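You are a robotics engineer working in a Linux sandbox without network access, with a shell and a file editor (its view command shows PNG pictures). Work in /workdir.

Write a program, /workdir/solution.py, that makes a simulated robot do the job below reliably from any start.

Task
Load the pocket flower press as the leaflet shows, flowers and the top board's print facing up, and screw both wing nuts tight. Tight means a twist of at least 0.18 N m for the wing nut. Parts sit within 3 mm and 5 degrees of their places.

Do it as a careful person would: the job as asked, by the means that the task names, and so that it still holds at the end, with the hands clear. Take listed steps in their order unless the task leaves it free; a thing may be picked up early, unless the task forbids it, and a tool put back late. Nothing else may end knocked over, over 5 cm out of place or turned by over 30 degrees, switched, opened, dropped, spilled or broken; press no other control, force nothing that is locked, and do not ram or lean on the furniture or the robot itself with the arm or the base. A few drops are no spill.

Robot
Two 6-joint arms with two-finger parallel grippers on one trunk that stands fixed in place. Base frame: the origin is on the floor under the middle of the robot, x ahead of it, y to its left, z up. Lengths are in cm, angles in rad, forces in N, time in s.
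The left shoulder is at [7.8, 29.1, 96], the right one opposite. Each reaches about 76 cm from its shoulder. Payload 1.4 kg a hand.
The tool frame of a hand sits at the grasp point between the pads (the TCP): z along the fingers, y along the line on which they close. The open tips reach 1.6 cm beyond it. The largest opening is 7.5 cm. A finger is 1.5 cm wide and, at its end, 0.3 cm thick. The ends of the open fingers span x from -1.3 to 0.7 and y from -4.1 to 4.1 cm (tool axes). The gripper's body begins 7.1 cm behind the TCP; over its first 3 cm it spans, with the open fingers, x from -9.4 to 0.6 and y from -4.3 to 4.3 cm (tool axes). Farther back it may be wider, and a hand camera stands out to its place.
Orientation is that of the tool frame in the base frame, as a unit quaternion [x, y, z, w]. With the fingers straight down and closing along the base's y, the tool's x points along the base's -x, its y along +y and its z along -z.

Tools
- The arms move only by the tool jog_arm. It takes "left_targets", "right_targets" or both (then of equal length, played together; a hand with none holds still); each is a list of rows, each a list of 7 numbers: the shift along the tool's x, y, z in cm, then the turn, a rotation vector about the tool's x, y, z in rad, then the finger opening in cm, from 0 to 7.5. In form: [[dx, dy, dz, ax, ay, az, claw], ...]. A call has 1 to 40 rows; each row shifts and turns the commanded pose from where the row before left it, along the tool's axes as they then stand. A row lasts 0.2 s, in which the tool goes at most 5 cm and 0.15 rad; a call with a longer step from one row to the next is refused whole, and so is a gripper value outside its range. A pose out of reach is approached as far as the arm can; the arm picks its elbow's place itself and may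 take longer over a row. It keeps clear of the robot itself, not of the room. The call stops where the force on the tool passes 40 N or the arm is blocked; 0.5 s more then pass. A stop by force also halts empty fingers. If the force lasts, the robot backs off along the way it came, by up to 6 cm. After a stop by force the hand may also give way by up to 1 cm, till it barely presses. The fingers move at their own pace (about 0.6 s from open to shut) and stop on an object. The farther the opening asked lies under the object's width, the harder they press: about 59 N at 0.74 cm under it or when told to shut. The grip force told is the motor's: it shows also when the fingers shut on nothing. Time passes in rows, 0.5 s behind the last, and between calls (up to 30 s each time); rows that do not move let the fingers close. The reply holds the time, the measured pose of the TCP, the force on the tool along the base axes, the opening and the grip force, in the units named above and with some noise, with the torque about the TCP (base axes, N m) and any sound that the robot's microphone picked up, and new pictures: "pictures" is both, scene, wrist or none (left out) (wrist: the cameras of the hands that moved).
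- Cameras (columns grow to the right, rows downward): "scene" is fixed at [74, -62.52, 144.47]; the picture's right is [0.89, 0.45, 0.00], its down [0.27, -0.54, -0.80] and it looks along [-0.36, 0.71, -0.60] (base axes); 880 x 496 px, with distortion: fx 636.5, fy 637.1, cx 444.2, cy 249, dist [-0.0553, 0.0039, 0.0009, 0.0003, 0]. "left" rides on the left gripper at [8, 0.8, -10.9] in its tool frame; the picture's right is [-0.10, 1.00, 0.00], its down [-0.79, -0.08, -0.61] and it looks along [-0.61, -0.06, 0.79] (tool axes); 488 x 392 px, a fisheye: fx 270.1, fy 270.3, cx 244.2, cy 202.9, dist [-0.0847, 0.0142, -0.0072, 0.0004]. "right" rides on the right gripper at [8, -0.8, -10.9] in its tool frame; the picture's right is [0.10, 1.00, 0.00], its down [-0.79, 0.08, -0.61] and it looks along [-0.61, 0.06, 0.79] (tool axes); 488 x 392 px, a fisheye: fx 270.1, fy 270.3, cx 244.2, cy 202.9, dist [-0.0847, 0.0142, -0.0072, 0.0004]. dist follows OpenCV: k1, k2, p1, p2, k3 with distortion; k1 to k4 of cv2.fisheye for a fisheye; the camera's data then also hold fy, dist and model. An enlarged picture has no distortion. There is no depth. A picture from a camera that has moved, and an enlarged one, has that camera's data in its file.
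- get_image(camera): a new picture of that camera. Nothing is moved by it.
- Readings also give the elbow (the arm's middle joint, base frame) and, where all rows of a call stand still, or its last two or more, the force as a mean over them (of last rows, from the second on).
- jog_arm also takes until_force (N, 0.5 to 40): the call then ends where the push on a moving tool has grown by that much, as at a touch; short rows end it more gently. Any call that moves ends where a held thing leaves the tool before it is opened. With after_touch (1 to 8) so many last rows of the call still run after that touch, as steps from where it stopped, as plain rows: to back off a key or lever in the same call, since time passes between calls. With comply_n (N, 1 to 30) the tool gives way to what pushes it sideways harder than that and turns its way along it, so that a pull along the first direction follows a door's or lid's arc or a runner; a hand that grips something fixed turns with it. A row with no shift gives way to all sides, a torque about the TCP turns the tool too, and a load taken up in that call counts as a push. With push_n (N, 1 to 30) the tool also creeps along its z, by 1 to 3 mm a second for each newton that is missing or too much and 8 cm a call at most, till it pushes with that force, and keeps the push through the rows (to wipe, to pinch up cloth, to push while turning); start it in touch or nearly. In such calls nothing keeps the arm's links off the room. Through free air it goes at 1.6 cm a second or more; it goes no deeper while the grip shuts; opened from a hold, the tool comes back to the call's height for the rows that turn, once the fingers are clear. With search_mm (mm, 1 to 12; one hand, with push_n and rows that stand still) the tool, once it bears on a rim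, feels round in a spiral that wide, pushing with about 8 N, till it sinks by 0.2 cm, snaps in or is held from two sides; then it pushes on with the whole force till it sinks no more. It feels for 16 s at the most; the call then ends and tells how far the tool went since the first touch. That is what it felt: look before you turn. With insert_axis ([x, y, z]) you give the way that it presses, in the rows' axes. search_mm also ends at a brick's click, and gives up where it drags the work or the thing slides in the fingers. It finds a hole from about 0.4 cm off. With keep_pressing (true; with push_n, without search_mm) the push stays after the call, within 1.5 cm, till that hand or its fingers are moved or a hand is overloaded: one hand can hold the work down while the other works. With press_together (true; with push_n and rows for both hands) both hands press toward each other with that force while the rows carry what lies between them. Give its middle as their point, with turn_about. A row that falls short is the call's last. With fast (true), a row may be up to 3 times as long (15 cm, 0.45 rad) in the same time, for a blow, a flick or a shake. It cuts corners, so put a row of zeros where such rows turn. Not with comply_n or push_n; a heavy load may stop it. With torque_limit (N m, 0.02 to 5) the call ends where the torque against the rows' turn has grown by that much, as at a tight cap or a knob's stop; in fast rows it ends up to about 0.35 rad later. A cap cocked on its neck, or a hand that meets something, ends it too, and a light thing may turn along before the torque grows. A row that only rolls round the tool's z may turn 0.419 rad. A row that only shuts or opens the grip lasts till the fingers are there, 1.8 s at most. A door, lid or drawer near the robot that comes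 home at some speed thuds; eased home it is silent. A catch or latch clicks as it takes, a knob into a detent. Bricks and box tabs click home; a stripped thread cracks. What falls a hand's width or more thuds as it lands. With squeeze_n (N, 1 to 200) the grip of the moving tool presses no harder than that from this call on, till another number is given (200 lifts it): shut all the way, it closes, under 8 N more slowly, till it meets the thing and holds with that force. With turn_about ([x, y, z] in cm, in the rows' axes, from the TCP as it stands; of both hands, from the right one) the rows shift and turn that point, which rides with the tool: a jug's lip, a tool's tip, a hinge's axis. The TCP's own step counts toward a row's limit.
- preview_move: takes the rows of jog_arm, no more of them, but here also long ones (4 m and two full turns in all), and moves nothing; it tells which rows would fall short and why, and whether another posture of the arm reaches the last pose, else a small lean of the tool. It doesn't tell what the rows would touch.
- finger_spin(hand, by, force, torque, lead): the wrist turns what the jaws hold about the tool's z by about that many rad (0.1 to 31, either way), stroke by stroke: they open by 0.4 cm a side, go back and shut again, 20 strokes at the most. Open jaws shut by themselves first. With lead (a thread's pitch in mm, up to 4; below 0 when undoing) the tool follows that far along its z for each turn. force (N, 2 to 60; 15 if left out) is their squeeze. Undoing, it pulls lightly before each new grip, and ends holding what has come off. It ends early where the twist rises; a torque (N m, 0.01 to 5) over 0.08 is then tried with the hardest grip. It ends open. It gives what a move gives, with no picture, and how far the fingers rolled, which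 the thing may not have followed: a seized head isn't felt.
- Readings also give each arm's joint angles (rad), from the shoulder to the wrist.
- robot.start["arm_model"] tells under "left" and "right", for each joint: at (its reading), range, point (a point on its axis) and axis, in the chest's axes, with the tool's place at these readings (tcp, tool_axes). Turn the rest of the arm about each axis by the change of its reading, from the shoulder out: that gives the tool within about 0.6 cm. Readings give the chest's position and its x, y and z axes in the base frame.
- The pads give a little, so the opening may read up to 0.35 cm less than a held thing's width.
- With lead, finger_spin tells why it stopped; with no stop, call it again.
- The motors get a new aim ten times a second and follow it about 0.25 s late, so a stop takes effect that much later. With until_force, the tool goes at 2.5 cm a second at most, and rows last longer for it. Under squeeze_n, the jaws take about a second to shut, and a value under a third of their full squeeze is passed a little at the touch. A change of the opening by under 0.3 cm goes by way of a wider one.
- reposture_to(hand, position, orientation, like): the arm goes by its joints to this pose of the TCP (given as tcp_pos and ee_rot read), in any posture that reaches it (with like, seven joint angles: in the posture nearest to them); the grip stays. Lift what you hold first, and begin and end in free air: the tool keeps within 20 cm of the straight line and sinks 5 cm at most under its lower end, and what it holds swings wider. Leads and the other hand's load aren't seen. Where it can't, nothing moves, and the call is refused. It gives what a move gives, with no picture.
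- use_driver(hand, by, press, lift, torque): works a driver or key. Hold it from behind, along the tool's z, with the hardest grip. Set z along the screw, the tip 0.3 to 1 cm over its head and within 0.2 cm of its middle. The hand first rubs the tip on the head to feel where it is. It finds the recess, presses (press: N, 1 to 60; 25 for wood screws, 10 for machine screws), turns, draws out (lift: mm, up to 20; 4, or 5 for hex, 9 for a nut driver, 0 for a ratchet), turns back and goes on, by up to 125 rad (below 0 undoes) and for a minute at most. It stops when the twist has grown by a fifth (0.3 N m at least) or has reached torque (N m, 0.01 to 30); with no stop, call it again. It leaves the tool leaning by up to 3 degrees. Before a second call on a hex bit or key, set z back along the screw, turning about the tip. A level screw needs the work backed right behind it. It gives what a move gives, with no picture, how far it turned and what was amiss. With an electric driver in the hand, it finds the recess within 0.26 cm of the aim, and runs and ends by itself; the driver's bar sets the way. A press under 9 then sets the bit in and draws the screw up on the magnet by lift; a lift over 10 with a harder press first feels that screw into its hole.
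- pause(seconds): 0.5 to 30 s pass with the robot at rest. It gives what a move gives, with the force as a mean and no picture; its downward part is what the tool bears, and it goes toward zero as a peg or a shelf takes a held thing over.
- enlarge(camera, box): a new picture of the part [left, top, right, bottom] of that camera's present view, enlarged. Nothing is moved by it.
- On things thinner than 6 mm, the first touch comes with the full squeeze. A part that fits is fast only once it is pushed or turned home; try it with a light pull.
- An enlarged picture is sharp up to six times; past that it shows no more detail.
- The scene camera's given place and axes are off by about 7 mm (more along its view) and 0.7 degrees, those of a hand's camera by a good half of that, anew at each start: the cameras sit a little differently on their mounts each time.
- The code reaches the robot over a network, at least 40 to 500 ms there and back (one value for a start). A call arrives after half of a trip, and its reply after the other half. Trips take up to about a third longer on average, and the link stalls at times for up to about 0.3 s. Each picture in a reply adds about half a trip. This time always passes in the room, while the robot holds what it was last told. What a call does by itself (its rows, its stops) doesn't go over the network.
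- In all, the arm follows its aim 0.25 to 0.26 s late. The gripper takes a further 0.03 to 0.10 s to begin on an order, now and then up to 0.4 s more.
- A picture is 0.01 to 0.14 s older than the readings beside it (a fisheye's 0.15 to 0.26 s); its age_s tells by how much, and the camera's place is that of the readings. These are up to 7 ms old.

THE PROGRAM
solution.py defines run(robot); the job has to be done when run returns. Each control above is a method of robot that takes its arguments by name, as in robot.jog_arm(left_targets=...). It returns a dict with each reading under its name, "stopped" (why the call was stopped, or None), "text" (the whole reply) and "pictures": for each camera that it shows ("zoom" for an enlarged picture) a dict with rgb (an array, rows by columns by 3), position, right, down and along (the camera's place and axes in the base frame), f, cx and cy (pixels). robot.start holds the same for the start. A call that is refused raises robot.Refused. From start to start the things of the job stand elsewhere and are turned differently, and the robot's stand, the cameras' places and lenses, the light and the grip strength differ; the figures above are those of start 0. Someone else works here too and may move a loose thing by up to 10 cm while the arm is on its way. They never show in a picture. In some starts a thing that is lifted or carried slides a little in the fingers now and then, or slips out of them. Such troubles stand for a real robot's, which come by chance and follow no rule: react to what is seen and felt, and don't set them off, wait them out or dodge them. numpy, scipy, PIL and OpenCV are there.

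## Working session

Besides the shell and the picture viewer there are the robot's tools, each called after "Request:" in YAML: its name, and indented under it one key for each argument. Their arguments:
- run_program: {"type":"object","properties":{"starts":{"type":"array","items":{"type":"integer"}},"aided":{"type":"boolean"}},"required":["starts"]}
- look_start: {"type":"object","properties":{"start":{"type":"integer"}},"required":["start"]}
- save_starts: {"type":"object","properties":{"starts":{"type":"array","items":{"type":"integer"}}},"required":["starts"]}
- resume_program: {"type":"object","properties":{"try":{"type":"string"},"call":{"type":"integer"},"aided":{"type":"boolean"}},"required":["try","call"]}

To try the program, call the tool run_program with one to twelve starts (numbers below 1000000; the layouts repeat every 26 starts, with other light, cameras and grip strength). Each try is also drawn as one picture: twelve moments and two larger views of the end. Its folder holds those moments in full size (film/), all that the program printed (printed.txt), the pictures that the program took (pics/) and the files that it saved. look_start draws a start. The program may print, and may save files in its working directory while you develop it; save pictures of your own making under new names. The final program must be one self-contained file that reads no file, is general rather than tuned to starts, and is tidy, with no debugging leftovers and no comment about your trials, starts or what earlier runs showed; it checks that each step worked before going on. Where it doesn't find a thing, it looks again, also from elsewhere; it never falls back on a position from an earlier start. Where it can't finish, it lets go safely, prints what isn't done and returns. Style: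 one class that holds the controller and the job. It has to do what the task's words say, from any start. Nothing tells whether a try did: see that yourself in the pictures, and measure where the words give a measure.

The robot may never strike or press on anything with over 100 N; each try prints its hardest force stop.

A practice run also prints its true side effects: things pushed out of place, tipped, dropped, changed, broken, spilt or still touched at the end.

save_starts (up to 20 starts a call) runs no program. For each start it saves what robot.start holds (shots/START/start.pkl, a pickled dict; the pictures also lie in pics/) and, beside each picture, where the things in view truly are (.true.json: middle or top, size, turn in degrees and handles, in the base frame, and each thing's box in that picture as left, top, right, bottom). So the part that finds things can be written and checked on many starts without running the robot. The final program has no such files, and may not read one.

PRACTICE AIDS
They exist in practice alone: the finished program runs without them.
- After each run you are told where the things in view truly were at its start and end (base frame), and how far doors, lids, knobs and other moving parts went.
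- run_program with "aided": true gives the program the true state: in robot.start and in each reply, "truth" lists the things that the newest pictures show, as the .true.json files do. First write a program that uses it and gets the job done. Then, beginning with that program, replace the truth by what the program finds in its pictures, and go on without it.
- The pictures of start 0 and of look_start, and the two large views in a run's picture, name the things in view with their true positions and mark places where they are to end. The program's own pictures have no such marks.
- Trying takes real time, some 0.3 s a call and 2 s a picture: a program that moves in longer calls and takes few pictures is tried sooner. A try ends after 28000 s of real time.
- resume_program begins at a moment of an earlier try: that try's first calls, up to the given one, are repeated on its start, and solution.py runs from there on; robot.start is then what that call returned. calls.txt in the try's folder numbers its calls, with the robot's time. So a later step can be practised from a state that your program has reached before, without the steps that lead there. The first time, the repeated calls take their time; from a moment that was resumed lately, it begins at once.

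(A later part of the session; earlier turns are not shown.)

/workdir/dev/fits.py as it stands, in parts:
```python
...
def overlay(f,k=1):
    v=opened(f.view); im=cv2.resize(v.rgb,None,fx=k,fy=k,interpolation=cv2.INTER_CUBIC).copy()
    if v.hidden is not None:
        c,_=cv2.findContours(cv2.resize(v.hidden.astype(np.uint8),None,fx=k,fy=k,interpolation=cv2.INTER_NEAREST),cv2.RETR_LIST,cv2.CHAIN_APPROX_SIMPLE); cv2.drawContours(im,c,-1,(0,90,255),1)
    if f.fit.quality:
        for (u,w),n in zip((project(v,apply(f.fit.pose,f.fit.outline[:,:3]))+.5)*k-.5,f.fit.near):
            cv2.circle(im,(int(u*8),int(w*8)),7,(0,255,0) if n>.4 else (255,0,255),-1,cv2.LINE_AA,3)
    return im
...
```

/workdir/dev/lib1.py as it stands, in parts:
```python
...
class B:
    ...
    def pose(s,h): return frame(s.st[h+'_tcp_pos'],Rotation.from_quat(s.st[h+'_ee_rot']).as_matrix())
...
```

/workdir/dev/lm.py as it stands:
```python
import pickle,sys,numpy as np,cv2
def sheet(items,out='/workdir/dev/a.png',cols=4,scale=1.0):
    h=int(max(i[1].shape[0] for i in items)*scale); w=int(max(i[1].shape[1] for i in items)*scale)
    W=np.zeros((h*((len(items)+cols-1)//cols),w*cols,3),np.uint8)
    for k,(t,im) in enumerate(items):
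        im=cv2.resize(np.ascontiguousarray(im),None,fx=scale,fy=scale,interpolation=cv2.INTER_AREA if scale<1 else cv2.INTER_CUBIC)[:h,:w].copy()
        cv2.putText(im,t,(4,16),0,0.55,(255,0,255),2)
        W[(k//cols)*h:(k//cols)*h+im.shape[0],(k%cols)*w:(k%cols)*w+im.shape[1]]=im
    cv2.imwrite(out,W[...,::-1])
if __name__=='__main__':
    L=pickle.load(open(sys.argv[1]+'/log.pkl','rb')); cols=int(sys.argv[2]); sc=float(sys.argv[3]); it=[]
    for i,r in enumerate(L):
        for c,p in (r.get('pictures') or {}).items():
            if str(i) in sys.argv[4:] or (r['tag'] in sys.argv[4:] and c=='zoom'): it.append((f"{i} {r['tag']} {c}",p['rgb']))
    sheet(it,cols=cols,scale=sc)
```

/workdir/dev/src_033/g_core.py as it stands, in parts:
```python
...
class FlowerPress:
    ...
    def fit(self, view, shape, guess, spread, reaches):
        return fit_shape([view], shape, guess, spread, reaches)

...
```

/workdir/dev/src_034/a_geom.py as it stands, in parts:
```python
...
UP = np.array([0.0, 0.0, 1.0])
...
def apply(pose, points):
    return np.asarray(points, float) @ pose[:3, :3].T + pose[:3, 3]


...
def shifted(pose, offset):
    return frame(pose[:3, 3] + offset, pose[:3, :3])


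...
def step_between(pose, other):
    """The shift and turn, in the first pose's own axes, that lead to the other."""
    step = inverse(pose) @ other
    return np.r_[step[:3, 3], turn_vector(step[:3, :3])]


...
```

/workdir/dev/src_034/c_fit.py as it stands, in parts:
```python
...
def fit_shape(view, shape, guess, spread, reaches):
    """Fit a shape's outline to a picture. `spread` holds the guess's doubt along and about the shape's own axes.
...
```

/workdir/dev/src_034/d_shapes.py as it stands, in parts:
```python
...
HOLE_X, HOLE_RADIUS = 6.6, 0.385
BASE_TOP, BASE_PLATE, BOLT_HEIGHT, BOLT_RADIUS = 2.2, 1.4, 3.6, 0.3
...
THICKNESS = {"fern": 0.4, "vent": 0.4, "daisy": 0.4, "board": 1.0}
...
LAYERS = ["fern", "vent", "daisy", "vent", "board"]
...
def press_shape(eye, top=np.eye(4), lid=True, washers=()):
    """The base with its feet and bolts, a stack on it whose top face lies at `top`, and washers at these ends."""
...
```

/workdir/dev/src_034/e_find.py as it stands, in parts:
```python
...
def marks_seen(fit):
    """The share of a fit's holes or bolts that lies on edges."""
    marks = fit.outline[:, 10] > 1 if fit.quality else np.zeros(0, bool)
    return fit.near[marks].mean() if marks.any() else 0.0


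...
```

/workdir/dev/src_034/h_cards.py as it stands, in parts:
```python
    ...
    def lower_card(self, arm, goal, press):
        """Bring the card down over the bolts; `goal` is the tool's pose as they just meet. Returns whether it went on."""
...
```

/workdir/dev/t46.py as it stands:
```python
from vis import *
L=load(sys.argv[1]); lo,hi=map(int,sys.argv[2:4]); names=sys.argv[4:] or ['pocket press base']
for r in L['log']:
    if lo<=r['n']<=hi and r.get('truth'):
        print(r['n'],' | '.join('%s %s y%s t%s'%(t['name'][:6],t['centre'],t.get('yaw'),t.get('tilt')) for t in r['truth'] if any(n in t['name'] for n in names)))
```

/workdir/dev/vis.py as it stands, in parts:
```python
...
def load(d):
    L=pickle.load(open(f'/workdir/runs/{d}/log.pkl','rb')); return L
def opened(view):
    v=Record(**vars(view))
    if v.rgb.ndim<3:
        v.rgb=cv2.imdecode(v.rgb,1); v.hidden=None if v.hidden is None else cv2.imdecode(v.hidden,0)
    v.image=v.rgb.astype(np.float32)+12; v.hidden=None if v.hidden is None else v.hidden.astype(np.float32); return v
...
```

```bash
cd /workdir/dev; python t46.py 034_start65 48 98 base fern | cut -c1-150; cat t45.py; python t46.py 034_start68 186 232 base washer | cut -c1-200
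```

```text
48 pocket [41.4, 4.4, 78.9] y-47.0 t0 | fern b [63.3, -11.7, 83.5] y-50.0 t0
49 pocket [41.4, 4.4, 78.9] y-47.0 t0 | fern b [40.3, 4.2, 82.7] y-47.0 t1
50 pocket [41.4, 4.4, 78.9] y-47.0 t0 | fern b [40.3, 4.2, 82.7] y-47.0 t1
51 pocket [41.4, 4.4, 78.9] y-47.0 t0 | fern b [40.8, 3.9, 86.2] y-47.0 t1
52 pocket [41.4, 4.4, 78.9] y-47.0 t0 | fern b [41.2, -10.5, 83.4] y-37.0 t32
53 pocket [41.4, 4.4, 78.9] y-47.0 t0 | fern b [41.2, -10.5, 83.4] y-37.0 t32
54 pocket [41.4, 4.4, 78.9] y-47.0 t0 | fern b [41.0, 4.2, 83.1] y-47.0 t0
55 pocket [41.4, 4.4, 78.9] y-47.0 t0 | fern b [41.0, 4.2, 83.1] y-47.0 t0
56 pocket [41.4, 4.4, 78.9] y-47.0 t0 | fern b [41.5, 4.1, 82.0] y-47.0 t0
57 pocket [41.4, 4.4, 78.9] y-47.0 t0 | fern b [41.7, 4.2, 82.1] y-47.0 t0
58 pocket [41.4, 4.4, 78.9] y-47.0 t0 | fern b [41.6, 4.1, 82.1] y-47.0 t0
59 pocket [41.4, 4.4, 78.9] y-47.0 t0 | fern b [41.7, 4.2, 82.0] y-47.0 t0
60 pocket [41.4, 4.4, 78.9] y-47.0 t0 | fern b [41.7, 4.2, 82.0] y-47.0 t0
61 pocket [41.4, 4.4, 78.9] y-47.0 t0 | fern b [41.7, 4.2, 82.0] y-47.0 t0
62 pocket [41.4, 4.4, 78.9] y-47.0 t0 | fern b [41.7, 4.2, 82.0] y-47.0 t0
63 pocket [41.3, 4.5, 78.9] y-47.0 t0 | fern b [42.7, 3.6, 81.7] y-47.0 t3
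64 pocket [41.3, 4.5, 78.9] y-47.0 t0 | fern b [42.7, 3.6, 81.7] y-47.0 t3
65 pocket [41.3, 4.6, 78.9] y-47.0 t0 | fern b [42.8, 3.6, 84.2] y-47.0 t4
66 pocket [41.3, 4.6, 78.9] y-47.0 t0 | fern b [41.6, 4.5, 83.3] y-47.0 t1
67 pocket [41.3, 4.6, 78.9] y-47.0 t0 | fern b [41.6, 4.5, 83.3] y-47.0 t1
68 pocket [41.3, 4.6, 78.9] y-47.0 t0 | fern b [41.5, 4.3, 82.0] y-47.0 t0
69 pocket [41.3, 4.6, 78.9] y-47.0 t0 | fern b [41.4, 4.3, 82.0] y-47.0 t0
70 pocket [41.1, 4.8, 78.9] y-47.0 t0 | fern b [42.3, 3.7, 81.7] y-47.0 t4
71 pocket [41.1, 4.8, 78.9] y-47.0 t0 | fern b [42.3, 3.7, 81.7] y-47.0 t4
72 pocket [41.1, 4.8, 78.9] y-47.0 t0 | fern b [42.5, 3.6, 84.2] y-47.0 t4
73 pocket [41.1, 4.8, 78.9] y-47.0 t0 | fern b [41.6, 4.3, 83.3] y-47.0 t1
74 pocket [41.1, 4.8, 78.9] y-47.0 t0 | fern b [41.6, 4.3, 83.3] y-47.0 t1
75 pocket [41.1, 4.8, 78.9] y-47.0 t0 | fern b [41.4, 4.3, 82.0] y-47.0 t0
76 pocket [40.9, 5.0, 78.9] y-47.0 t0 | fern b [42.2, 3.9, 81.5] y-47.0 t5
77 pocket [40.9, 5.0, 78.9] y-47.0 t0 | fern b [42.2, 3.9, 81.5] y-47.0 t5
78 pocket [40.9, 5.0, 78.9] y-47.0 t0 | fern b [42.3, 3.9, 84.2] y-47.0 t6
79 pocket [40.9, 5.0, 78.9] y-47.0 t0 | fern b [41.7, 4.3, 83.3] y-46.0 t1
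80 pocket [40.9, 5.0, 78.9] y-47.0 t0 | fern b [41.7, 4.3, 83.3] y-46.0 t1
81 pocket [40.9, 5.0, 78.9] y-47.0 t0 | fern b [41.3, 4.5, 82.0] y-47.0 t0
82 pocket [40.9, 5.0, 78.9] y-47.0 t0 | fern b [41.4, 4.6, 82.0] y-47.0 t1
83 pocket [40.9, 5.0, 78.9] y-47.0 t0 | fern b [41.4, 4.6, 82.0] y-47.0 t1
84 pocket [40.9, 5.0, 78.9] y-47.0 t0 | fern b [41.4, 4.6, 82.0] y-47.0 t1
85 pocket [40.9, 5.0, 78.9] y-47.0 t0 | fern b [41.3, 4.6, 82.0] y-47.0 t1
86 pocket [40.9, 5.0, 78.9] y-47.0 t0 | fern b [42.1, 4.0, 82.0] y-47.0 t2
87 pocket [40.9, 5.0, 78.9] y-47.0 t0 | fern b [42.1, 4.0, 82.0] y-47.0 t2
88 pocket [40.9, 5.0, 78.9] y-47.0 t0 | fern b [42.2, 4.0, 84.4] y-47.0 t2
89 pocket [40.9, 5.0, 78.9] y-47.0 t0 | fern b [41.5, 4.4, 83.2] y-47.0 t1
90 pocket [40.9, 5.0, 78.9] y-47.0 t0 | fern b [41.5, 4.4, 83.2] y-47.0 t1
91 pocket [40.9, 5.0, 78.9] y-47.0 t0 | fern b [41.3, 4.4, 82.1] y-48.0 t0
92 pocket [40.9, 5.0, 78.9] y-47.0 t0 | fern b [41.5, 4.6, 82.0] y-47.0 t0
93 pocket [40.9, 5.0, 78.9] y-47.0 t0 | fern b [41.4, 4.6, 82.0] y-47.0 t0
94 pocket [40.9, 5.0, 78.9] y-47.0 t0 | fern b [41.4, 4.6, 82.0] y-47.0 t0
95 pocket [40.9, 5.0, 78.9] y-47.0 t0 | fern b [41.4, 4.6, 82.0] y-47.0 t0
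96 pocket [40.7, 5.3, 78.9] y-47.0 t0 | fern b [41.9, 4.2, 81.5] y-48.0 t6
97 pocket [40.7, 5.3, 78.9] y-47.0 t0 | fern b [41.9, 4.2, 81.5] y-48.0 t6
98 pocket [40.7, 5.3, 78.9] y-47.0 t0 | fern b [42.0, 4.2, 84.0] y-48.0 t6
from vis import *
import os
for run in sorted(r for r in os.listdir('../runs') if r.startswith(sys.argv[1])):
    L=load(run); tr={r['n']:r.get('truth') for r in L['log']}; by={}
    for f in L['fits']:
        w=f.who.split('/')[1]
        if w in('see_part_at_bolt','sight_part'): by.setdefault((f.n,w),[]).append(f)
    out=[]; pre=None; k=0
    for (n,w),fs in by.items():
        v=fs[0].view; eye=v.pose[:3,3]
        if w=='sight_part': pre=np.linalg.norm(fs[-1].fit.pose[:3,3]-eye); k=0; out.append('\n   '); continue
        k+=1
        if k>3 or len(fs)<2 or not tr.get(n): continue
        part,tgt=fs[-2].fit,fs[-1].fit
        isnut=len(part.outline)>0 and fs[-1].reaches==(50,12,4)
        T=tr[n]; b=[t for t in T if t['name']=='pocket press base']; p=[t for t in T if t['name']==('wing nut' if isnut else 'thick washer')]
        if not b or not p or tgt.quality<.5: continue
        P=level([*b[0]['centre'][:2],78.2],np.radians(b[0]['yaw'])); pc=part.pose[:3,3]
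        p=min(p,key=lambda t:np.linalg.norm(np.array(t['centre'])-pc)); true=np.array(p['centre'])+UP*(-.135 if isnut else .2)
        tt=min((apply(P,(e*6.6,0,3.6)) for e in(-1,1)),key=lambda x:np.linalg.norm(x-pc))
        et=apply(tgt.pose,UP*.6) if isnut else min((apply(tgt.pose,(e*6.6,0,3.6)) for e in(-1,1)),key=lambda x:np.linalg.norm(x-pc))
        err=(pc-et)-(true-tt); s=unit(pc-eye)
        out.append('%s%d al%+.1f ac%.1f dw%+.1f z%.2f |'%('N' if isnut else 'W',n,10*err@s,10*np.linalg.norm(err-s*(err@s)),10*(np.linalg.norm(pc-eye)-pre),et[2]))
    print(run[-2:],' '.join(out).replace('\n    \n','\n').replace('\n    \n','\n').replace('\n    \n','\n'))
186 pocket [42.1, 1.5, 78.9] y-39.0 t0 | thick  [47.3, -2.6, 81.0] y-33.0 t0 | thick  [51.2, -21.9, 81.7] y-51.0 t1
187 pocket [42.1, 1.5, 78.9] y-39.0 t0 | thick  [47.3, -2.6, 81.0] y-33.0 t0 | thick  [37.2, 5.5, 83.4] y-11.0 t0
188 pocket [42.1, 1.5, 78.9] y-39.0 t0 | thick  [47.3, -2.6, 81.0] y-33.0 t0 | thick  [37.2, 5.5, 83.4] y-11.0 t0
189 pocket [42.1, 1.5, 78.9] y-39.0 t0 | thick  [47.3, -2.6, 81.0] y-33.0 t0 | thick  [37.2, 5.3, 82.3] y-11.0 t0
190 pocket [42.1, 1.5, 78.9] y-39.0 t0 | thick  [47.3, -2.6, 81.0] y-33.0 t0 | thick  [37.2, 5.5, 82.3] y-11.0 t1
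191 pocket [42.1, 1.5, 78.9] y-39.0 t0 | thick  [47.3, -2.6, 81.0] y-33.0 t0 | thick  [37.2, 5.6, 82.0] y-11.0 t1
192 pocket [42.1, 1.5, 78.9] y-39.0 t0 | thick  [47.3, -2.6, 81.0] y-33.0 t0 | thick  [37.2, 5.6, 82.0] y-11.0 t1
193 pocket [42.1, 1.5, 78.9] y-39.0 t0 | thick  [47.3, -2.6, 81.0] y-33.0 t0 | thick  [37.0, 5.3, 82.3] y-11.0 t1
194 pocket [42.1, 1.5, 78.9] y-39.0 t0 | thick  [47.3, -2.6, 81.0] y-33.0 t0 | thick  [37.0, 5.3, 82.3] y-11.0 t1
195 pocket [42.1, 1.5, 78.9] y-39.0 t0 | thick  [47.3, -2.6, 81.0] y-33.0 t0 | thick  [37.2, 5.4, 82.3] y-11.0 t0
196 pocket [42.1, 1.5, 78.9] y-39.0 t0 | thick  [47.3, -2.6, 81.0] y-33.0 t0 | thick  [37.2, 5.6, 82.3] y-11.0 t1
197 pocket [42.1, 1.5, 78.9] y-39.0 t0 | thick  [47.3, -2.6, 81.0] y-33.0 t0 | thick  [37.2, 5.6, 82.0] y-11.0 t1
198 pocket [42.1, 1.5, 78.9] y-39.0 t0 | thick  [47.3, -2.6, 81.0] y-33.0 t0 | thick  [37.2, 5.6, 82.0] y-11.0 t1
199 pocket [42.1, 1.5, 78.9] y-39.0 t0 | thick  [47.3, -2.6, 81.0] y-33.0 t0 | thick  [37.1, 5.4, 82.4] y-11.0 t0
200 pocket [42.1, 1.5, 78.9] y-39.0 t0 | thick  [47.3, -2.6, 81.0] y-33.0 t0 | thick  [37.1, 5.4, 82.4] y-11.0 t0
201 pocket [42.1, 1.5, 78.9] y-39.0 t0 | thick  [47.3, -2.6, 81.0] y-33.0 t0 | thick  [37.1, 5.2, 82.4] y-12.0 t0
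202 pocket [42.1, 1.5, 78.9] y-39.0 t0 | thick  [47.3, -2.6, 81.0] y-33.0 t0 | thick  [37.1, 5.5, 82.5] y-11.0 t1
203 pocket [42.1, 1.5, 78.9] y-39.0 t0 | thick  [47.3, -2.6, 81.0] y-33.0 t0 | thick  [37.2, 5.4, 82.3] y-11.0 t0
204 pocket [42.1, 1.5, 78.9] y-39.0 t0 | thick  [47.3, -2.6, 81.0] y-33.0 t0 | thick  [36.9, 5.2, 82.0] y-11.0 t0
205 pocket [42.1, 1.5, 78.9] y-39.0 t0 | thick  [47.3, -2.6, 81.0] y-33.0 t0 | thick  [37.2, 5.4, 82.9] y-11.0 t1
206 pocket [42.1, 1.5, 78.9] y-39.0 t0 | thick  [47.3, -2.6, 81.0] y-33.0 t0 | thick  [37.0, 5.2, 82.2] y-11.0 t0
207 pocket [42.1, 1.5, 78.9] y-39.0 t0 | thick  [47.3, -2.6, 81.0] y-33.0 t0 | thick  [37.1, 5.3, 82.2] y-11.0 t0
208 pocket [42.1, 1.5, 78.9] y-39.0 t0 | thick  [47.3, -2.6, 81.0] y-33.0 t0 | thick  [37.1, 5.4, 82.2] y-12.0 t0
209 pocket [42.2, 1.5, 78.9] y-39.0 t0 | thick  [47.3, -2.6, 81.0] y-33.0 t0 | thick  [37.1, 5.4, 82.0] y-12.0 t1
210 pocket [42.2, 1.5, 78.9] y-39.0 t0 | thick  [47.3, -2.6, 81.0] y-33.0 t0 | thick  [37.1, 5.4, 82.0] y-12.0 t1
211 pocket [42.2, 1.5, 78.9] y-39.0 t0 | thick  [47.3, -2.6, 81.0] y-33.0 t0 | thick  [37.0, 5.2, 82.4] y-12.0 t0
212 pocket [42.2, 1.5, 78.9] y-39.0 t0 | thick  [47.3, -2.6, 81.0] y-33.0 t0 | thick  [37.0, 5.2, 82.4] y-12.0 t0
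213 pocket [42.2, 1.5, 78.9] y-39.0 t0 | thick  [47.3, -2.6, 81.0] y-33.0 t0 | thick  [37.2, 5.5, 82.5] y-12.0 t0
214 pocket [42.2, 1.5, 78.9] y-39.0 t0 | thick  [47.3, -2.6, 81.0] y-33.0 t0 | thick  [37.2, 5.7, 82.5] y-12.0 t1
215 pocket [42.2, 1.5, 78.9] y-39.0 t0 | thick  [47.3, -2.6, 81.0] y-33.0 t0 | thick  [37.1, 5.4, 82.1] y-12.0 t0
216 pocket [42.2, 1.5, 78.9] y-39.0 t0 | thick  [47.3, -2.6, 81.0] y-33.0 t0 | thick  [37.2, 5.6, 82.1] y-12.0 t0
217 pocket [42.2, 1.5, 78.9] y-39.0 t0 | thick  [47.3, -2.6, 81.0] y-33.0 t0 | thick  [37.2, 5.6, 82.1] y-12.0 t0
218 pocket [42.2, 1.5, 78.9] y-39.0 t0 | thick  [47.3, -2.6, 81.0] y-33.0 t0 | thick  [37.2, 5.6, 82.0] y-12.0 t1
219 pocket [42.2, 1.5, 78.9] y-39.0 t0 | thick  [47.3, -2.6, 81.0] y-33.0 t0 | thick  [37.2, 5.6, 82.0] y-12.0 t1
220 pocket [42.2, 1.5, 78.9] y-39.0 t0 | thick  [47.3, -2.6, 81.0] y-33.0 t0 | thick  [37.0, 5.4, 82.6] y-12.0 t0
221 pocket [42.2, 1.5, 78.9] y-39.0 t0 | thick  [47.3, -2.6, 81.0] y-33.0 t0 | thick  [37.0, 5.4, 82.6] y-12.0 t0
222 pocket [42.2, 1.5, 78.9] y-39.0 t0 | thick  [47.3, -2.6, 81.0] y-33.0 t0 | thick  [37.0, 5.2, 82.2] y-12.0 t0
223 pocket [42.2, 1.5, 78.9] y-39.0 t0 | thick  [47.3, -2.6, 81.0] y-33.0 t0 | thick  [36.9, 5.4, 82.2] y-12.0 t0
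224 pocket [42.2, 1.5, 78.9] y-39.0 t0 | thick  [47.3, -2.6, 81.0] y-33.0 t0 | thick  [37.0, 5.4, 82.0] y-12.0 t1
225 pocket [42.2, 1.5, 78.9] y-39.0 t0 | thick  [47.3, -2.6, 81.0] y-33.0 t0 | thick  [37.0, 5.4, 82.0] y-12.0 t1
226 pocket [42.2, 1.5, 78.9] y-39.0 t0 | thick  [47.3, -2.6, 81.0] y-33.0 t0 | thick  [36.7, 5.1, 82.4] y-12.0 t0
227 pocket [42.2, 1.5, 78.9] y-39.0 t0 | thick  [47.3, -2.6, 81.0] y-33.0 t0 | thick  [36.7, 5.1, 82.4] y-12.0 t0
228 pocket [42.2, 1.5, 78.9] y-39.0 t0 | thick  [47.3, -2.6, 81.0] y-33.0 t0 | thick  [37.4, 5.7, 82.3] y-12.0 t0
229 pocket [42.2, 1.5, 78.9] y-39.0 t0 | thick  [47.3, -2.6, 81.0] y-33.0 t0 | thick  [37.3, 5.8, 82.3] y-12.0 t0
230 pocket [42.2, 1.5, 78.9] y-39.0 t0 | thick  [47.3, -2.6, 81.0] y-33.0 t0 | thick  [37.3, 5.7, 82.2] y-12.0 t0
231 pocket [42.2, 1.5, 78.9] y-39.0 t0 | thick  [47.3, -2.6, 81.0] y-33.0 t0 | thick  [37.3, 5.7, 82.0] y-12.0 t1
232 pocket [42.2, 1.5, 78.9] y-39.0 t0 | thick  [47.3, -2.6, 81.0] y-33.0 t0 | thick  [37.3, 5.7, 82.0] y-12.0 t1
```

```bash
cd /workdir/dev; python fits.py 034_start59 4 1 398 420 424-445; python - <<'E'
import cv2; print(cv2.imread('/workdir/dev/a.png').shape)
E
```

```text
(2440, 1952, 3)
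```

View /workdir/dev/a.png

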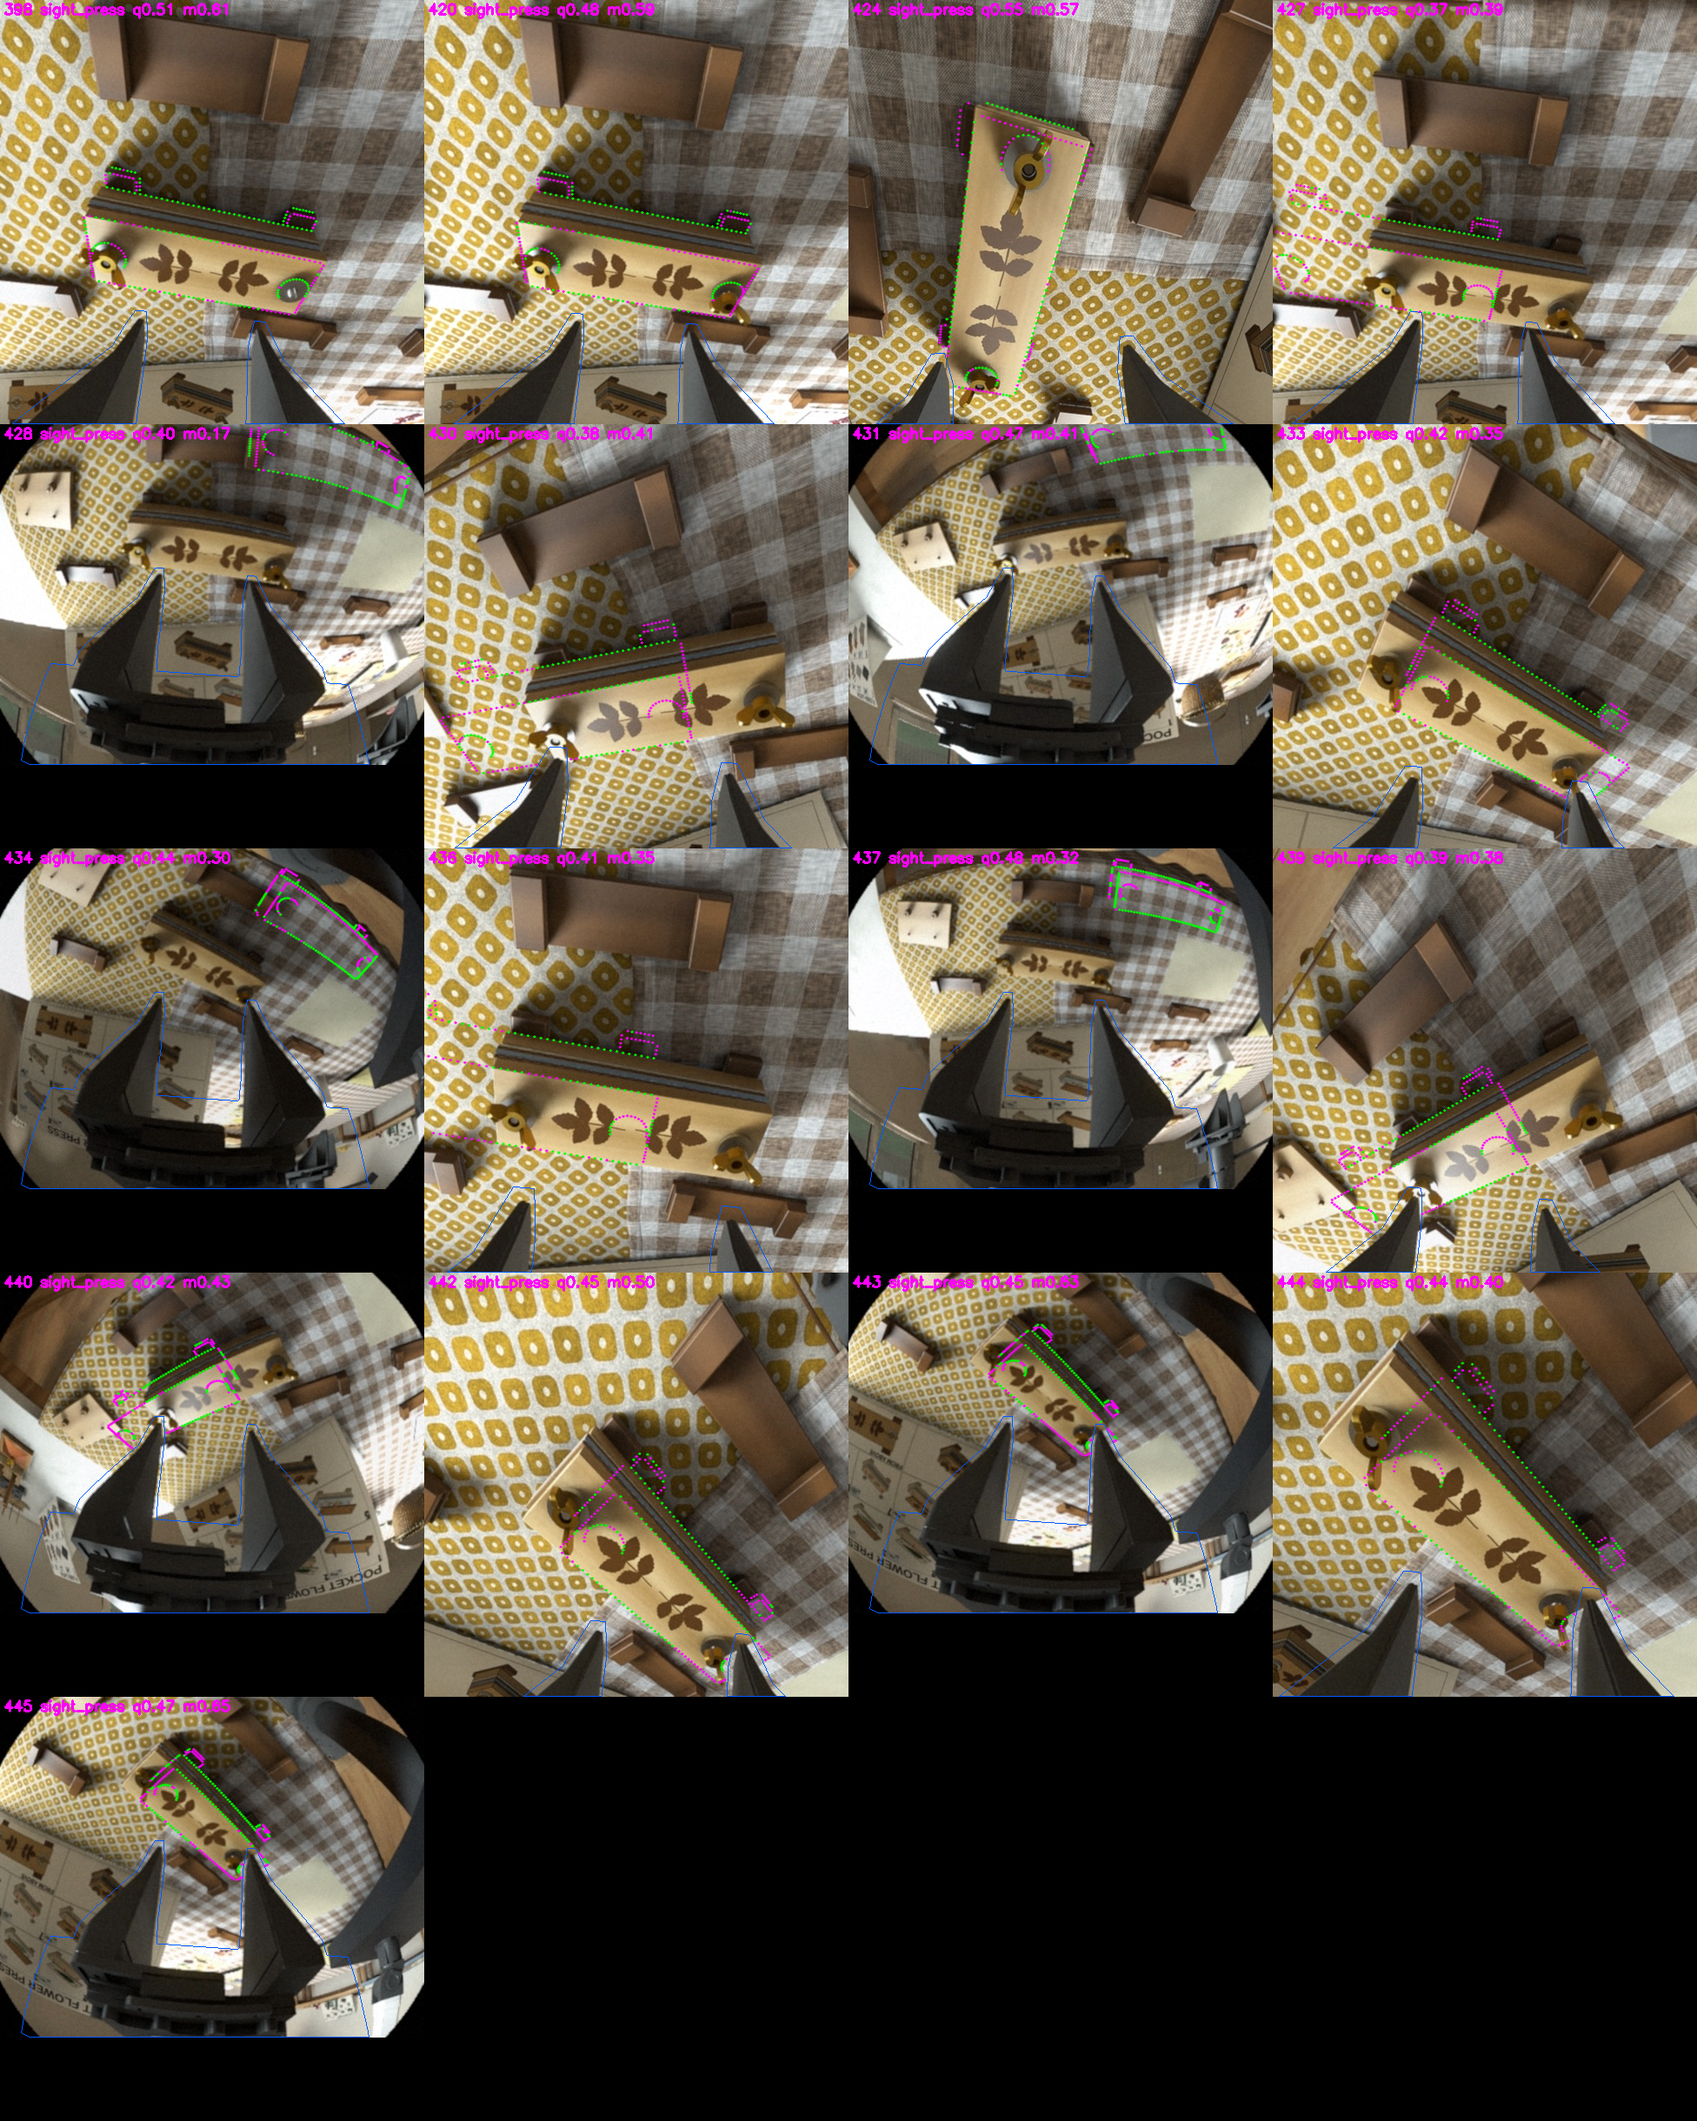

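```bash
cd /workdir/dev; python - <<'E'
from fits import *
L=load('034_start65'); it=[]
for n in (53,55,67,80,126,137):
    fs=[f for f in L['fits'] if f.n==n]
    f=[f for f in fs if 'see_card' not in f.who.split('/')[1]][-1]
    print(n,f.who,f.guess[:3,3],f.fit.pose[:3,3],f.fit.quality,marks_seen(f.fit),f.fit.shown)
    it.append(('%d q%.2f'%(n,f.fit.quality),overlay(f,1.3)))
sheet(it,cols=3)
E
grep calibrate ../runs/034_start65/log.txt | cut -c1-200; python t45.py 034
```

```text
53 check_press/sight_press [40.39  4.42 78.2 ] [41.06  4.79 78.34] 0.7620601216985395 0.8335702 1.0
55 f/thread_card [41.06  4.79 78.2 ] [41.29  4.7  77.89] 0.757685283141023 0.39476576 0.7570422535211268
67 f/thread_card [41.06  4.79 78.2 ] [40.94  4.69 77.86] 0.7533581428139612 0.4467492 0.7614035087719299
80 f/thread_card [41.06  4.79 78.2 ] [40.98  5.03 77.85] 0.6565835067546819 0.9754885 0.6901408450704225
126 f/thread_card [40.3   5.69 78.2 ] [40.47  5.54 77.87] 0.7446778529902383 0.27173826 0.7323943661971831
137 f/thread_card [40.3   5.69 78.2 ] [40.28  5.78 78.13] 0.7067350263805898 0.9467526 0.8802816901408451
20 calibrate<3 left -> True q 0.76 0.82 0.77 (41.00 4.98 78.20 | 0.0 -0.0 -46.2) [ 0.19 -0.09  0.58  1.34  2.94 -1.07] 
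38 calibrate<21 right -> True q 0.79 0.79 0.73 (40.39 4.42 78.20 | 0.0 -0.0 -46.3) [-1.09  0.2   0.55  2.05 -3.25 -4.12] 
54 
    W213 al+5.7 ac0.8 dw+0.5 z82.01 | W223 al+1.3 ac0.6 dw+0.0 z81.70 | 
    W239 al-4.9 ac0.7 dw-0.2 z81.58 | W248 al-3.8 ac0.6 dw-0.3 z81.66 | W250 al-5.9 ac0.3 dw-0.2 z81.61 | 
   
55 
    W162 al+4.8 ac0.4 dw+0.2 z82.04 | W172 al+1.8 ac1.0 dw-0.4 z81.88 | 
    W191 al+2.2 ac0.3 dw+0.1 z81.97 | W198 al-0.0 ac0.3 dw-0.8 z81.93 | 
   
57 
    W156 al+2.6 ac0.0 dw+0.2 z81.87 | W160 al+2.2 ac0.6 dw-0.3 z81.80 | 
    W177 al+2.2 ac0.8 dw+0.4 z82.04 | W187 al+1.5 ac0.3 dw+0.3 z82.02 | W189 al+2.1 ac0.8 dw+0.6 z82.05 | 
   
59 
    W195 al+1.3 ac0.3 dw-0.0 z81.90 | W205 al+0.6 ac0.4 dw+0.0 z81.80 | W207 al+0.8 ac1.2 dw+0.1 z81.83 | 
    W230 al+2.1 ac0.5 dw+0.1 z81.96 | W234 al-1.8 ac0.2 dw-0.5 z81.77 | 
   
61 
    W177 al-2.0 ac0.7 dw+0.4 z81.74 | W182 al+0.4 ac0.5 dw-0.2 z81.83 | 
    W199 al+2.5 ac0.7 dw-0.1 z82.01 | W204 al+1.0 ac0.1 dw-0.6 z81.96 | 
   
63 
    W196 al+1.6 ac1.1 dw+0.2 z81.82 | W206 al+1.8 ac0.5 dw-0.1 z81.82 | 
    W228 al-3.0 ac2.2 dw+0.3 z81.58 | W238 al+2.3 ac1.4 dw-0.1 z81.97 | 
   
64 
    W159 al+2.3 ac0.8 dw+0.1 z81.94 | W163 al+1.0 ac0.1 dw-0.6 z81.86 | 
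    W181 al+0.8 ac0.9 dw-0.4 z82.00 | W191 al+1.0 ac0.2 dw-0.4 z81.98 | W193 al-3.5 ac0.2 dw-0.6 z81.87 | 
   
65 
    W247 al+0.8 ac0.7 dw-0.0 z81.90 | W252 al-0.2 ac0.4 dw-0.7 z81.87 | 
    W276 al-4.7 ac1.4 dw+0.5 z81.62 | W280 al+1.9 ac1.5 dw+0.4 z81.98 | 
    W441 al+2.4 ac0.4 dw+0.4 z82.13 | W451 al+2.1 ac0.6 dw+0.3 z82.08 | W453 al-3.6 ac1.8 dw+0.5 z81.77 | 
   
66 
    W196 al+1.8 ac0.9 dw+0.4 z81.81 | W200 al+3.3 ac0.8 dw+0.5 z81.85 | W202 al+1.7 ac1.3 dw+0.2 z81.79 | 
    W228 al-0.2 ac0.1 dw+0.3 z81.92 | W236 al+0.3 ac1.2 dw-0.2 z81.95 | 
   
68 
    W168 al+5.9 ac0.8 dw+0.4 z82.11 | W172 al+2.0 ac0.1 dw+0.3 z81.90 | 
    W188 al+2.0 ac1.7 dw+0.0 z81.96 | W192 al+1.9 ac2.1 dw-0.2 z81.93 | W194 al+2.7 ac2.5 dw+0.3 z82.00 | 
    W325 al+1.4 ac1.9 dw-0.3 z81.97 | W331 al+1.3 ac1.8 dw-0.4 z81.94 | 
   
71 
    W181 al+3.5 ac0.5 dw-0.1 z82.01 | W191 al-0.6 ac1.8 dw-1.1 z81.80 | 
    W210 al+1.5 ac0.2 dw-0.2 z81.94 | W220 al+0.5 ac0.9 dw-0.5 z81.88 | 
   
77 
    W173 al+2.4 ac0.8 dw+0.2 z81.75 | W183 al+0.8 ac0.1 dw-0.2 z81.82 | 
    W202 al+0.5 ac0.9 dw+0.2 z81.87 | W208 al+0.5 ac0.7 dw+0.0 z81.85 | 
   
```

View /workdir/dev/a.png

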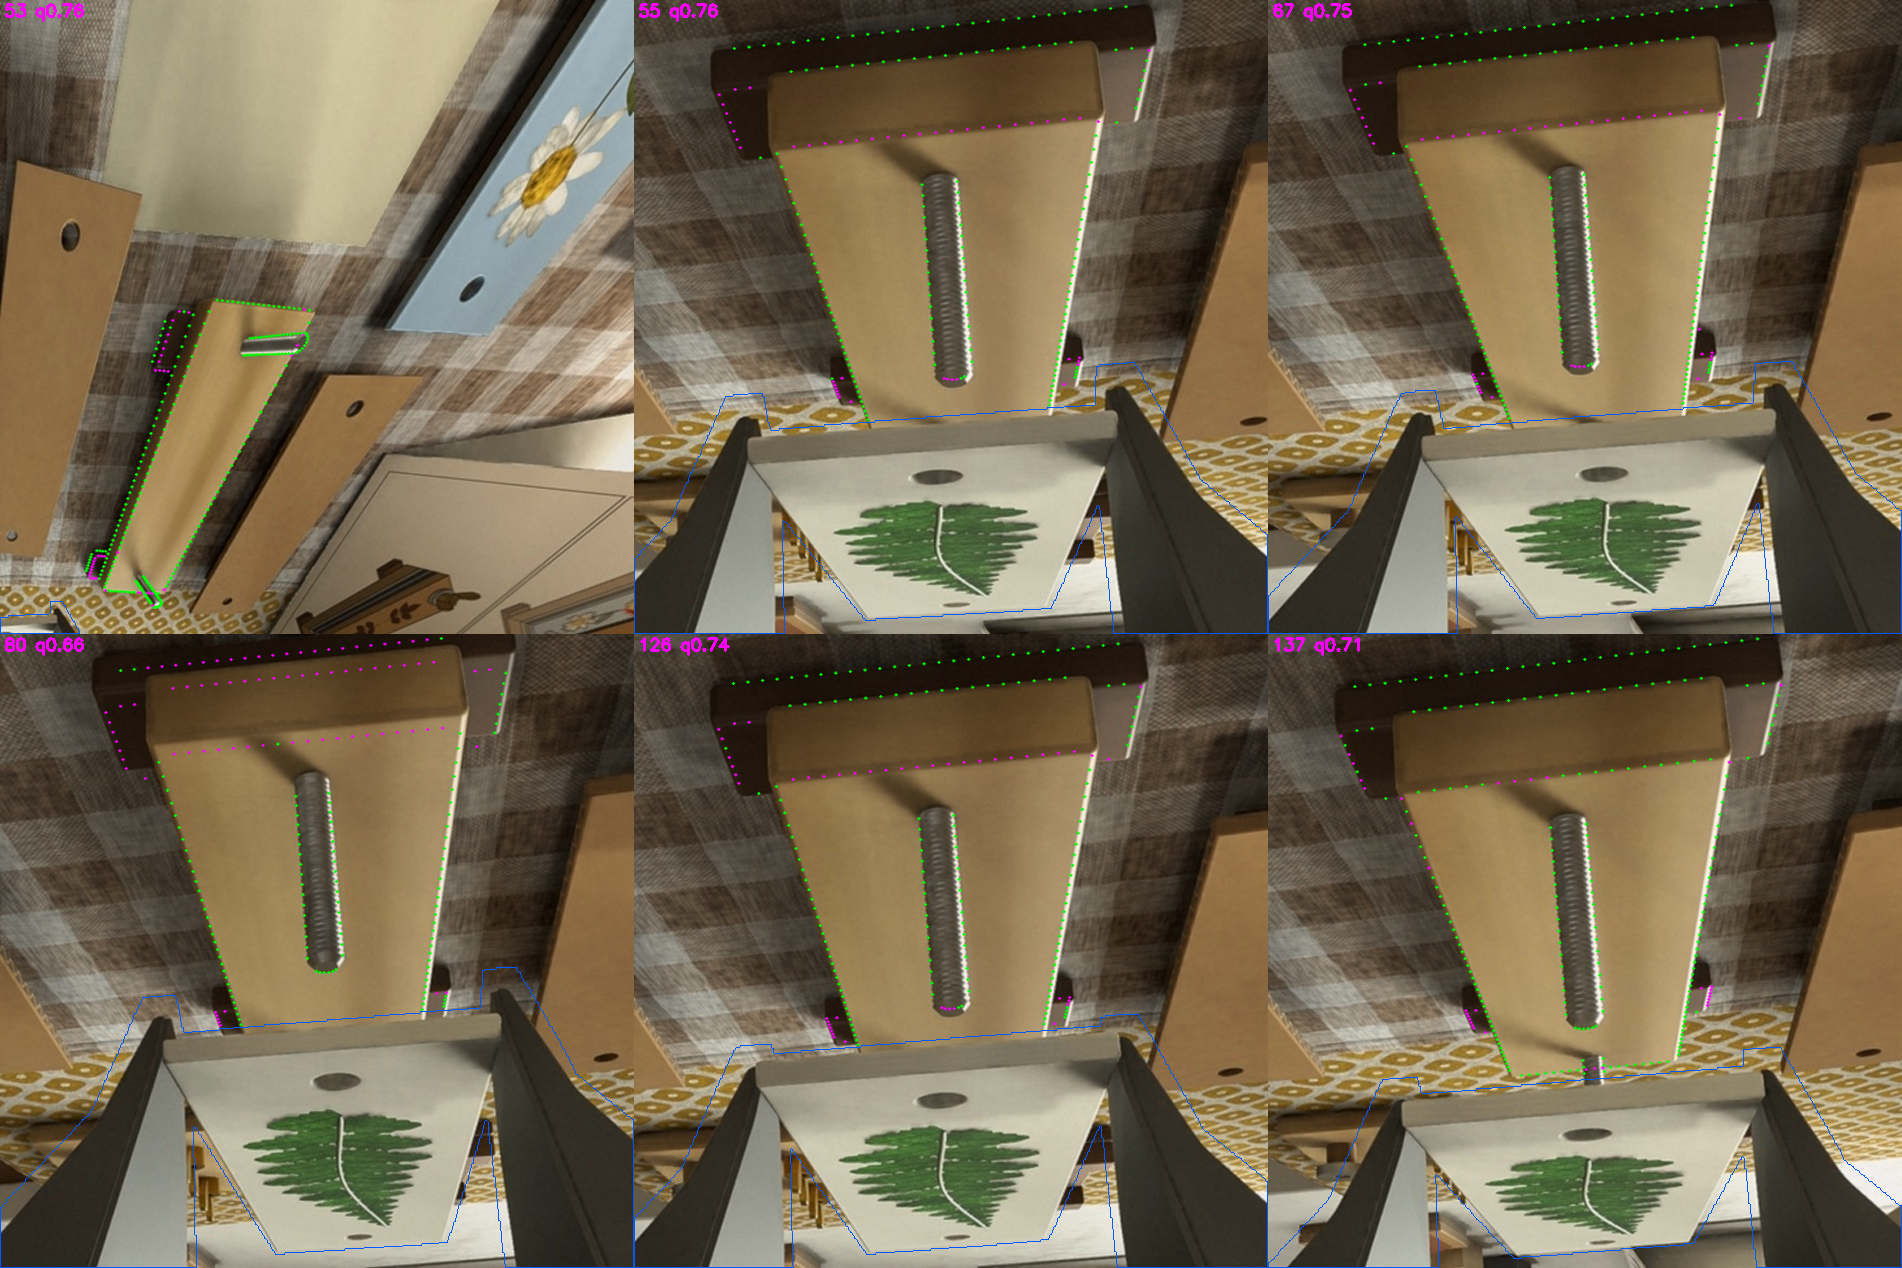

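```bash
cd /workdir/dev; cat > t55.py <<'E'
# card-vs-press relative error at the thread_card view, for several ways of fitting
from vis import *
import os
rows=[]
for run in sorted(r for r in os.listdir('../runs') if r[:3] in sys.argv[1:]):
    L=load(run); tr={r['n']:r.get('truth') for r in L['log']}
    pts=sorted((v[0],k) for k,v in L['points'].items()); 
    for i,f in enumerate(L['fits']):
        if f.who.split('/')[1]!='thread_card' or f.fit.quality<.5 or not tr.get(f.n): continue
        c=L['fits'][i-1]; key=[k for n,k in pts if n<f.n][-1]; st=L['points'][key][1]; top=st['top']; k=int(key[1:])-1
        if not 0<=k<5: continue
        T=tr[f.n]; b=[t for t in T if t['name']=='pocket press base']; cs=[t for t in T if t['centre'][2]>81.5 and t['name'].split()[-1] in('blotter','card','board')]
        if not b or not cs: continue
        true=np.array(cs[0]['centre'])+UP*THICKNESS[LAYERS[k]]/2-np.r_[b[0]['centre'][:2],78.2]; v=opened(f.view); eye=v.pose[:3,3]; R=f.guess[:3,:3]
        sh=lambda e: press_shape(e,top)
        def err(p): return 10*((c.fit.pose[:3,3]-p[:3,3])-true)@R
        p0=f.fit.pose; tip=apply(p0,(-HOLE_X,0,BOLT_HEIGHT)); p1=shifted(p0,(tip-eye)*((81.8-tip[2])/(tip-eye)[2]))
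        f2=fit_shape(v,sh,f.guess,[0.25,0.2,0.04,0.004,0.004,0.005],(16,6,4))
        rows.append((run[:3]+run[9:],f.n,k,p0[2,3]-78.2,err(p0),err(p1),err(f2.pose),f.fit.quality,marks_seen(f.fit),f2.quality,marks_seen(f2),np.linalg.norm(f.fit.pose[:2,3]-f.guess[:2,3])))
pickle.dump(rows,open('t55.pkl','wb'))
for j in (4,5,6):
    e=np.array([r[j] for r in rows]); print(len(e),'mean',e.mean(0),'sd',e.std(0),'p90',np.percentile(np.abs(e),90,0),'n>2mm',(np.abs(e[:,0])>2).sum())
for r in rows:
    if max(abs(r[j][0]) for j in(4,5,6))>2.5: print(*r[:3],'dz%.2f'%r[3],*[x.round(1) for x in r[4:7]],*['%.2f'%x for x in r[7:]])
E
python t55.py 033 034; grep -c "lower_card.*False" ../runs/03[34]*/log.txt | sed 's/.*runs.//;s/.log.txt//' | tr '\n' ' '
```

```text
153 mean [-0.29  0.28  0.27] sd [2.46 0.55 1.19] p90 [1.51 1.04 1.55] n>2mm 11
153 mean [0.03 0.28 0.15] sd [2.22 0.54 1.01] p90 [1.62 1.03 1.26] n>2mm 11
153 mean [-0.25  0.25  0.5 ] sd [2.43 0.53 0.9 ] p90 [1.14 1.02 1.15] n>2mm 7
03327 64 0 dz-0.08 [0.3 0.4 0.2] [ 2.9  0.3 -0.2] [0.2 0.4 0.2] 0.69 0.79 0.66 0.75 0.37
03330 48 0 dz-0.08 [1.2 0.1 0.1] [ 2.6  0.1 -0.9] [ 1.5  0.1 -0.3] 0.77 0.00 0.70 0.00 0.09
03345 164 2 dz0.11 [-20.3  -1.    3.1] [-20.2  -0.9   4.9] [-20.2  -1.1   4.2] 0.63 0.73 0.61 0.71 0.46
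03463 70 0 dz0.14 [ 2.9 -0.1 -0.1] [-7.6 -0.1  1.6] [0.3 0.  1.6] 0.67 0.74 0.63 0.38 0.23
03465 55 0 dz-0.31 [-2.9  0.4  2.9] [4.4 0.4 0. ] [ 0.2 -0.1  0.5] 0.76 0.39 0.67 0.96 0.25
03465 67 0 dz-0.34 [-2.3  1.7  2.9] [ 5.3  1.5 -0.3] [0.8 1.1 0.3] 0.75 0.45 0.67 0.97 0.15
03465 74 0 dz-0.34 [-6.3  1.3  2.7] [ 1.4  1.1 -0.6] [-6.7  0.7  0.5] 0.65 0.97 0.49 0.07 0.14
03465 80 0 dz-0.35 [-5.8  1.   2.7] [ 1.5  0.8 -1. ] [-5.3  0.4  0.3] 0.66 0.98 0.50 0.08 0.26
03465 90 0 dz-0.34 [-6.6  0.4  3.2] [ 1.1  0.5 -0.2] [-6.7 -0.   1. ] 0.66 0.97 0.51 0.08 0.22
03465 121 0 dz-0.33 [-17.6   1.6   3.6] [-10.2   1.7   0.4] [-17.9   1.2   1.1] 0.59 0.03 0.46 0.03 0.60
03465 126 0 dz-0.33 [-2.2  1.1  3.4] [5.1 1.2 0.4] [1.1 0.7 0.8] 0.74 0.27 0.66 0.96 0.22
033_start26:0 033_start27:0 033_start28:2 033_start30:5 033_start32:1 033_start33:2 033_start34:0 033_start36:0 033_start43:2 033_start45:1 033_start49:0 033_start51:0 034_start54:4 034_start55:0 034_start57:0 034_start59:0 034_start61:0 034_start63:1 034_start64:0 034_start65:7 034_start66:1 034_start68:0 034_start71:1 034_start77:2 
```

```bash
cd /workdir/dev; python - <<'E'
from fits import *
it=[]
for run,ns in (('034_start68',(188,192,194)),('034_start65',(271,276,292))):
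  L=load(run)
  for n in ns:
    fs=[f for f in L['fits'] if f.n==n]
    f=fs[-1]
    print(n,f.who,f.guess[:3,3],f.fit.pose[:3,3],step_between(f.guess,f.fit.pose)*[10,10,10,57,57,57],f.fit.quality,marks_seen(f.fit),f.fit.shown)
    it.append(('%d q%.2f'%(n,f.fit.quality),overlay(f,1.3)))
sheet(it,cols=3)
E
```

```text
188 f/see_part_at_bolt [41.09  1.45 78.2 ] [41.13  1.45 78.33] [ 0.3   0.25  1.31  0.53  0.21 -0.27] 0.6009992966779875 0.14185335 0.2033898305084746
192 f/see_part_at_bolt [41.24  1.57 78.2 ] [41.11  1.4  78.3 ] [ 0.1  -2.18  1.05  0.3   0.24 -0.47] 0.8128908642615144 0.0 0.10548523206751055
194 f/see_part_at_bolt [41.24  1.55 78.2 ] [41.14  1.42 78.36] [ 0.09 -1.66  1.63  0.38  0.3  -0.38] 0.7854339642863443 0.0 0.10548523206751055
271 f/see_part_at_bolt [39.3   5.45 78.2 ] [38.9   5.01 78.38] [ 0.47 -6.    1.8   0.03  0.57 -0.21] 0.4997341245295432 0.5372665 0.17427385892116182
276 f/see_part_at_bolt [39.39  5.64 78.2 ] [39.69  5.81 78.07] [ 0.81  3.34 -1.3  -0.   -0.39 -0.33] 0.6231227240334792 0.9561684 0.2109704641350211
292 f/see_part_at_bolt [39.53  5.67 78.37] [39.39  5.49 78.46] [ 0.39 -2.26  0.89  0.33  0.04 -0.27] 0.7583528241534623 0.0 0.10970464135021098
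```

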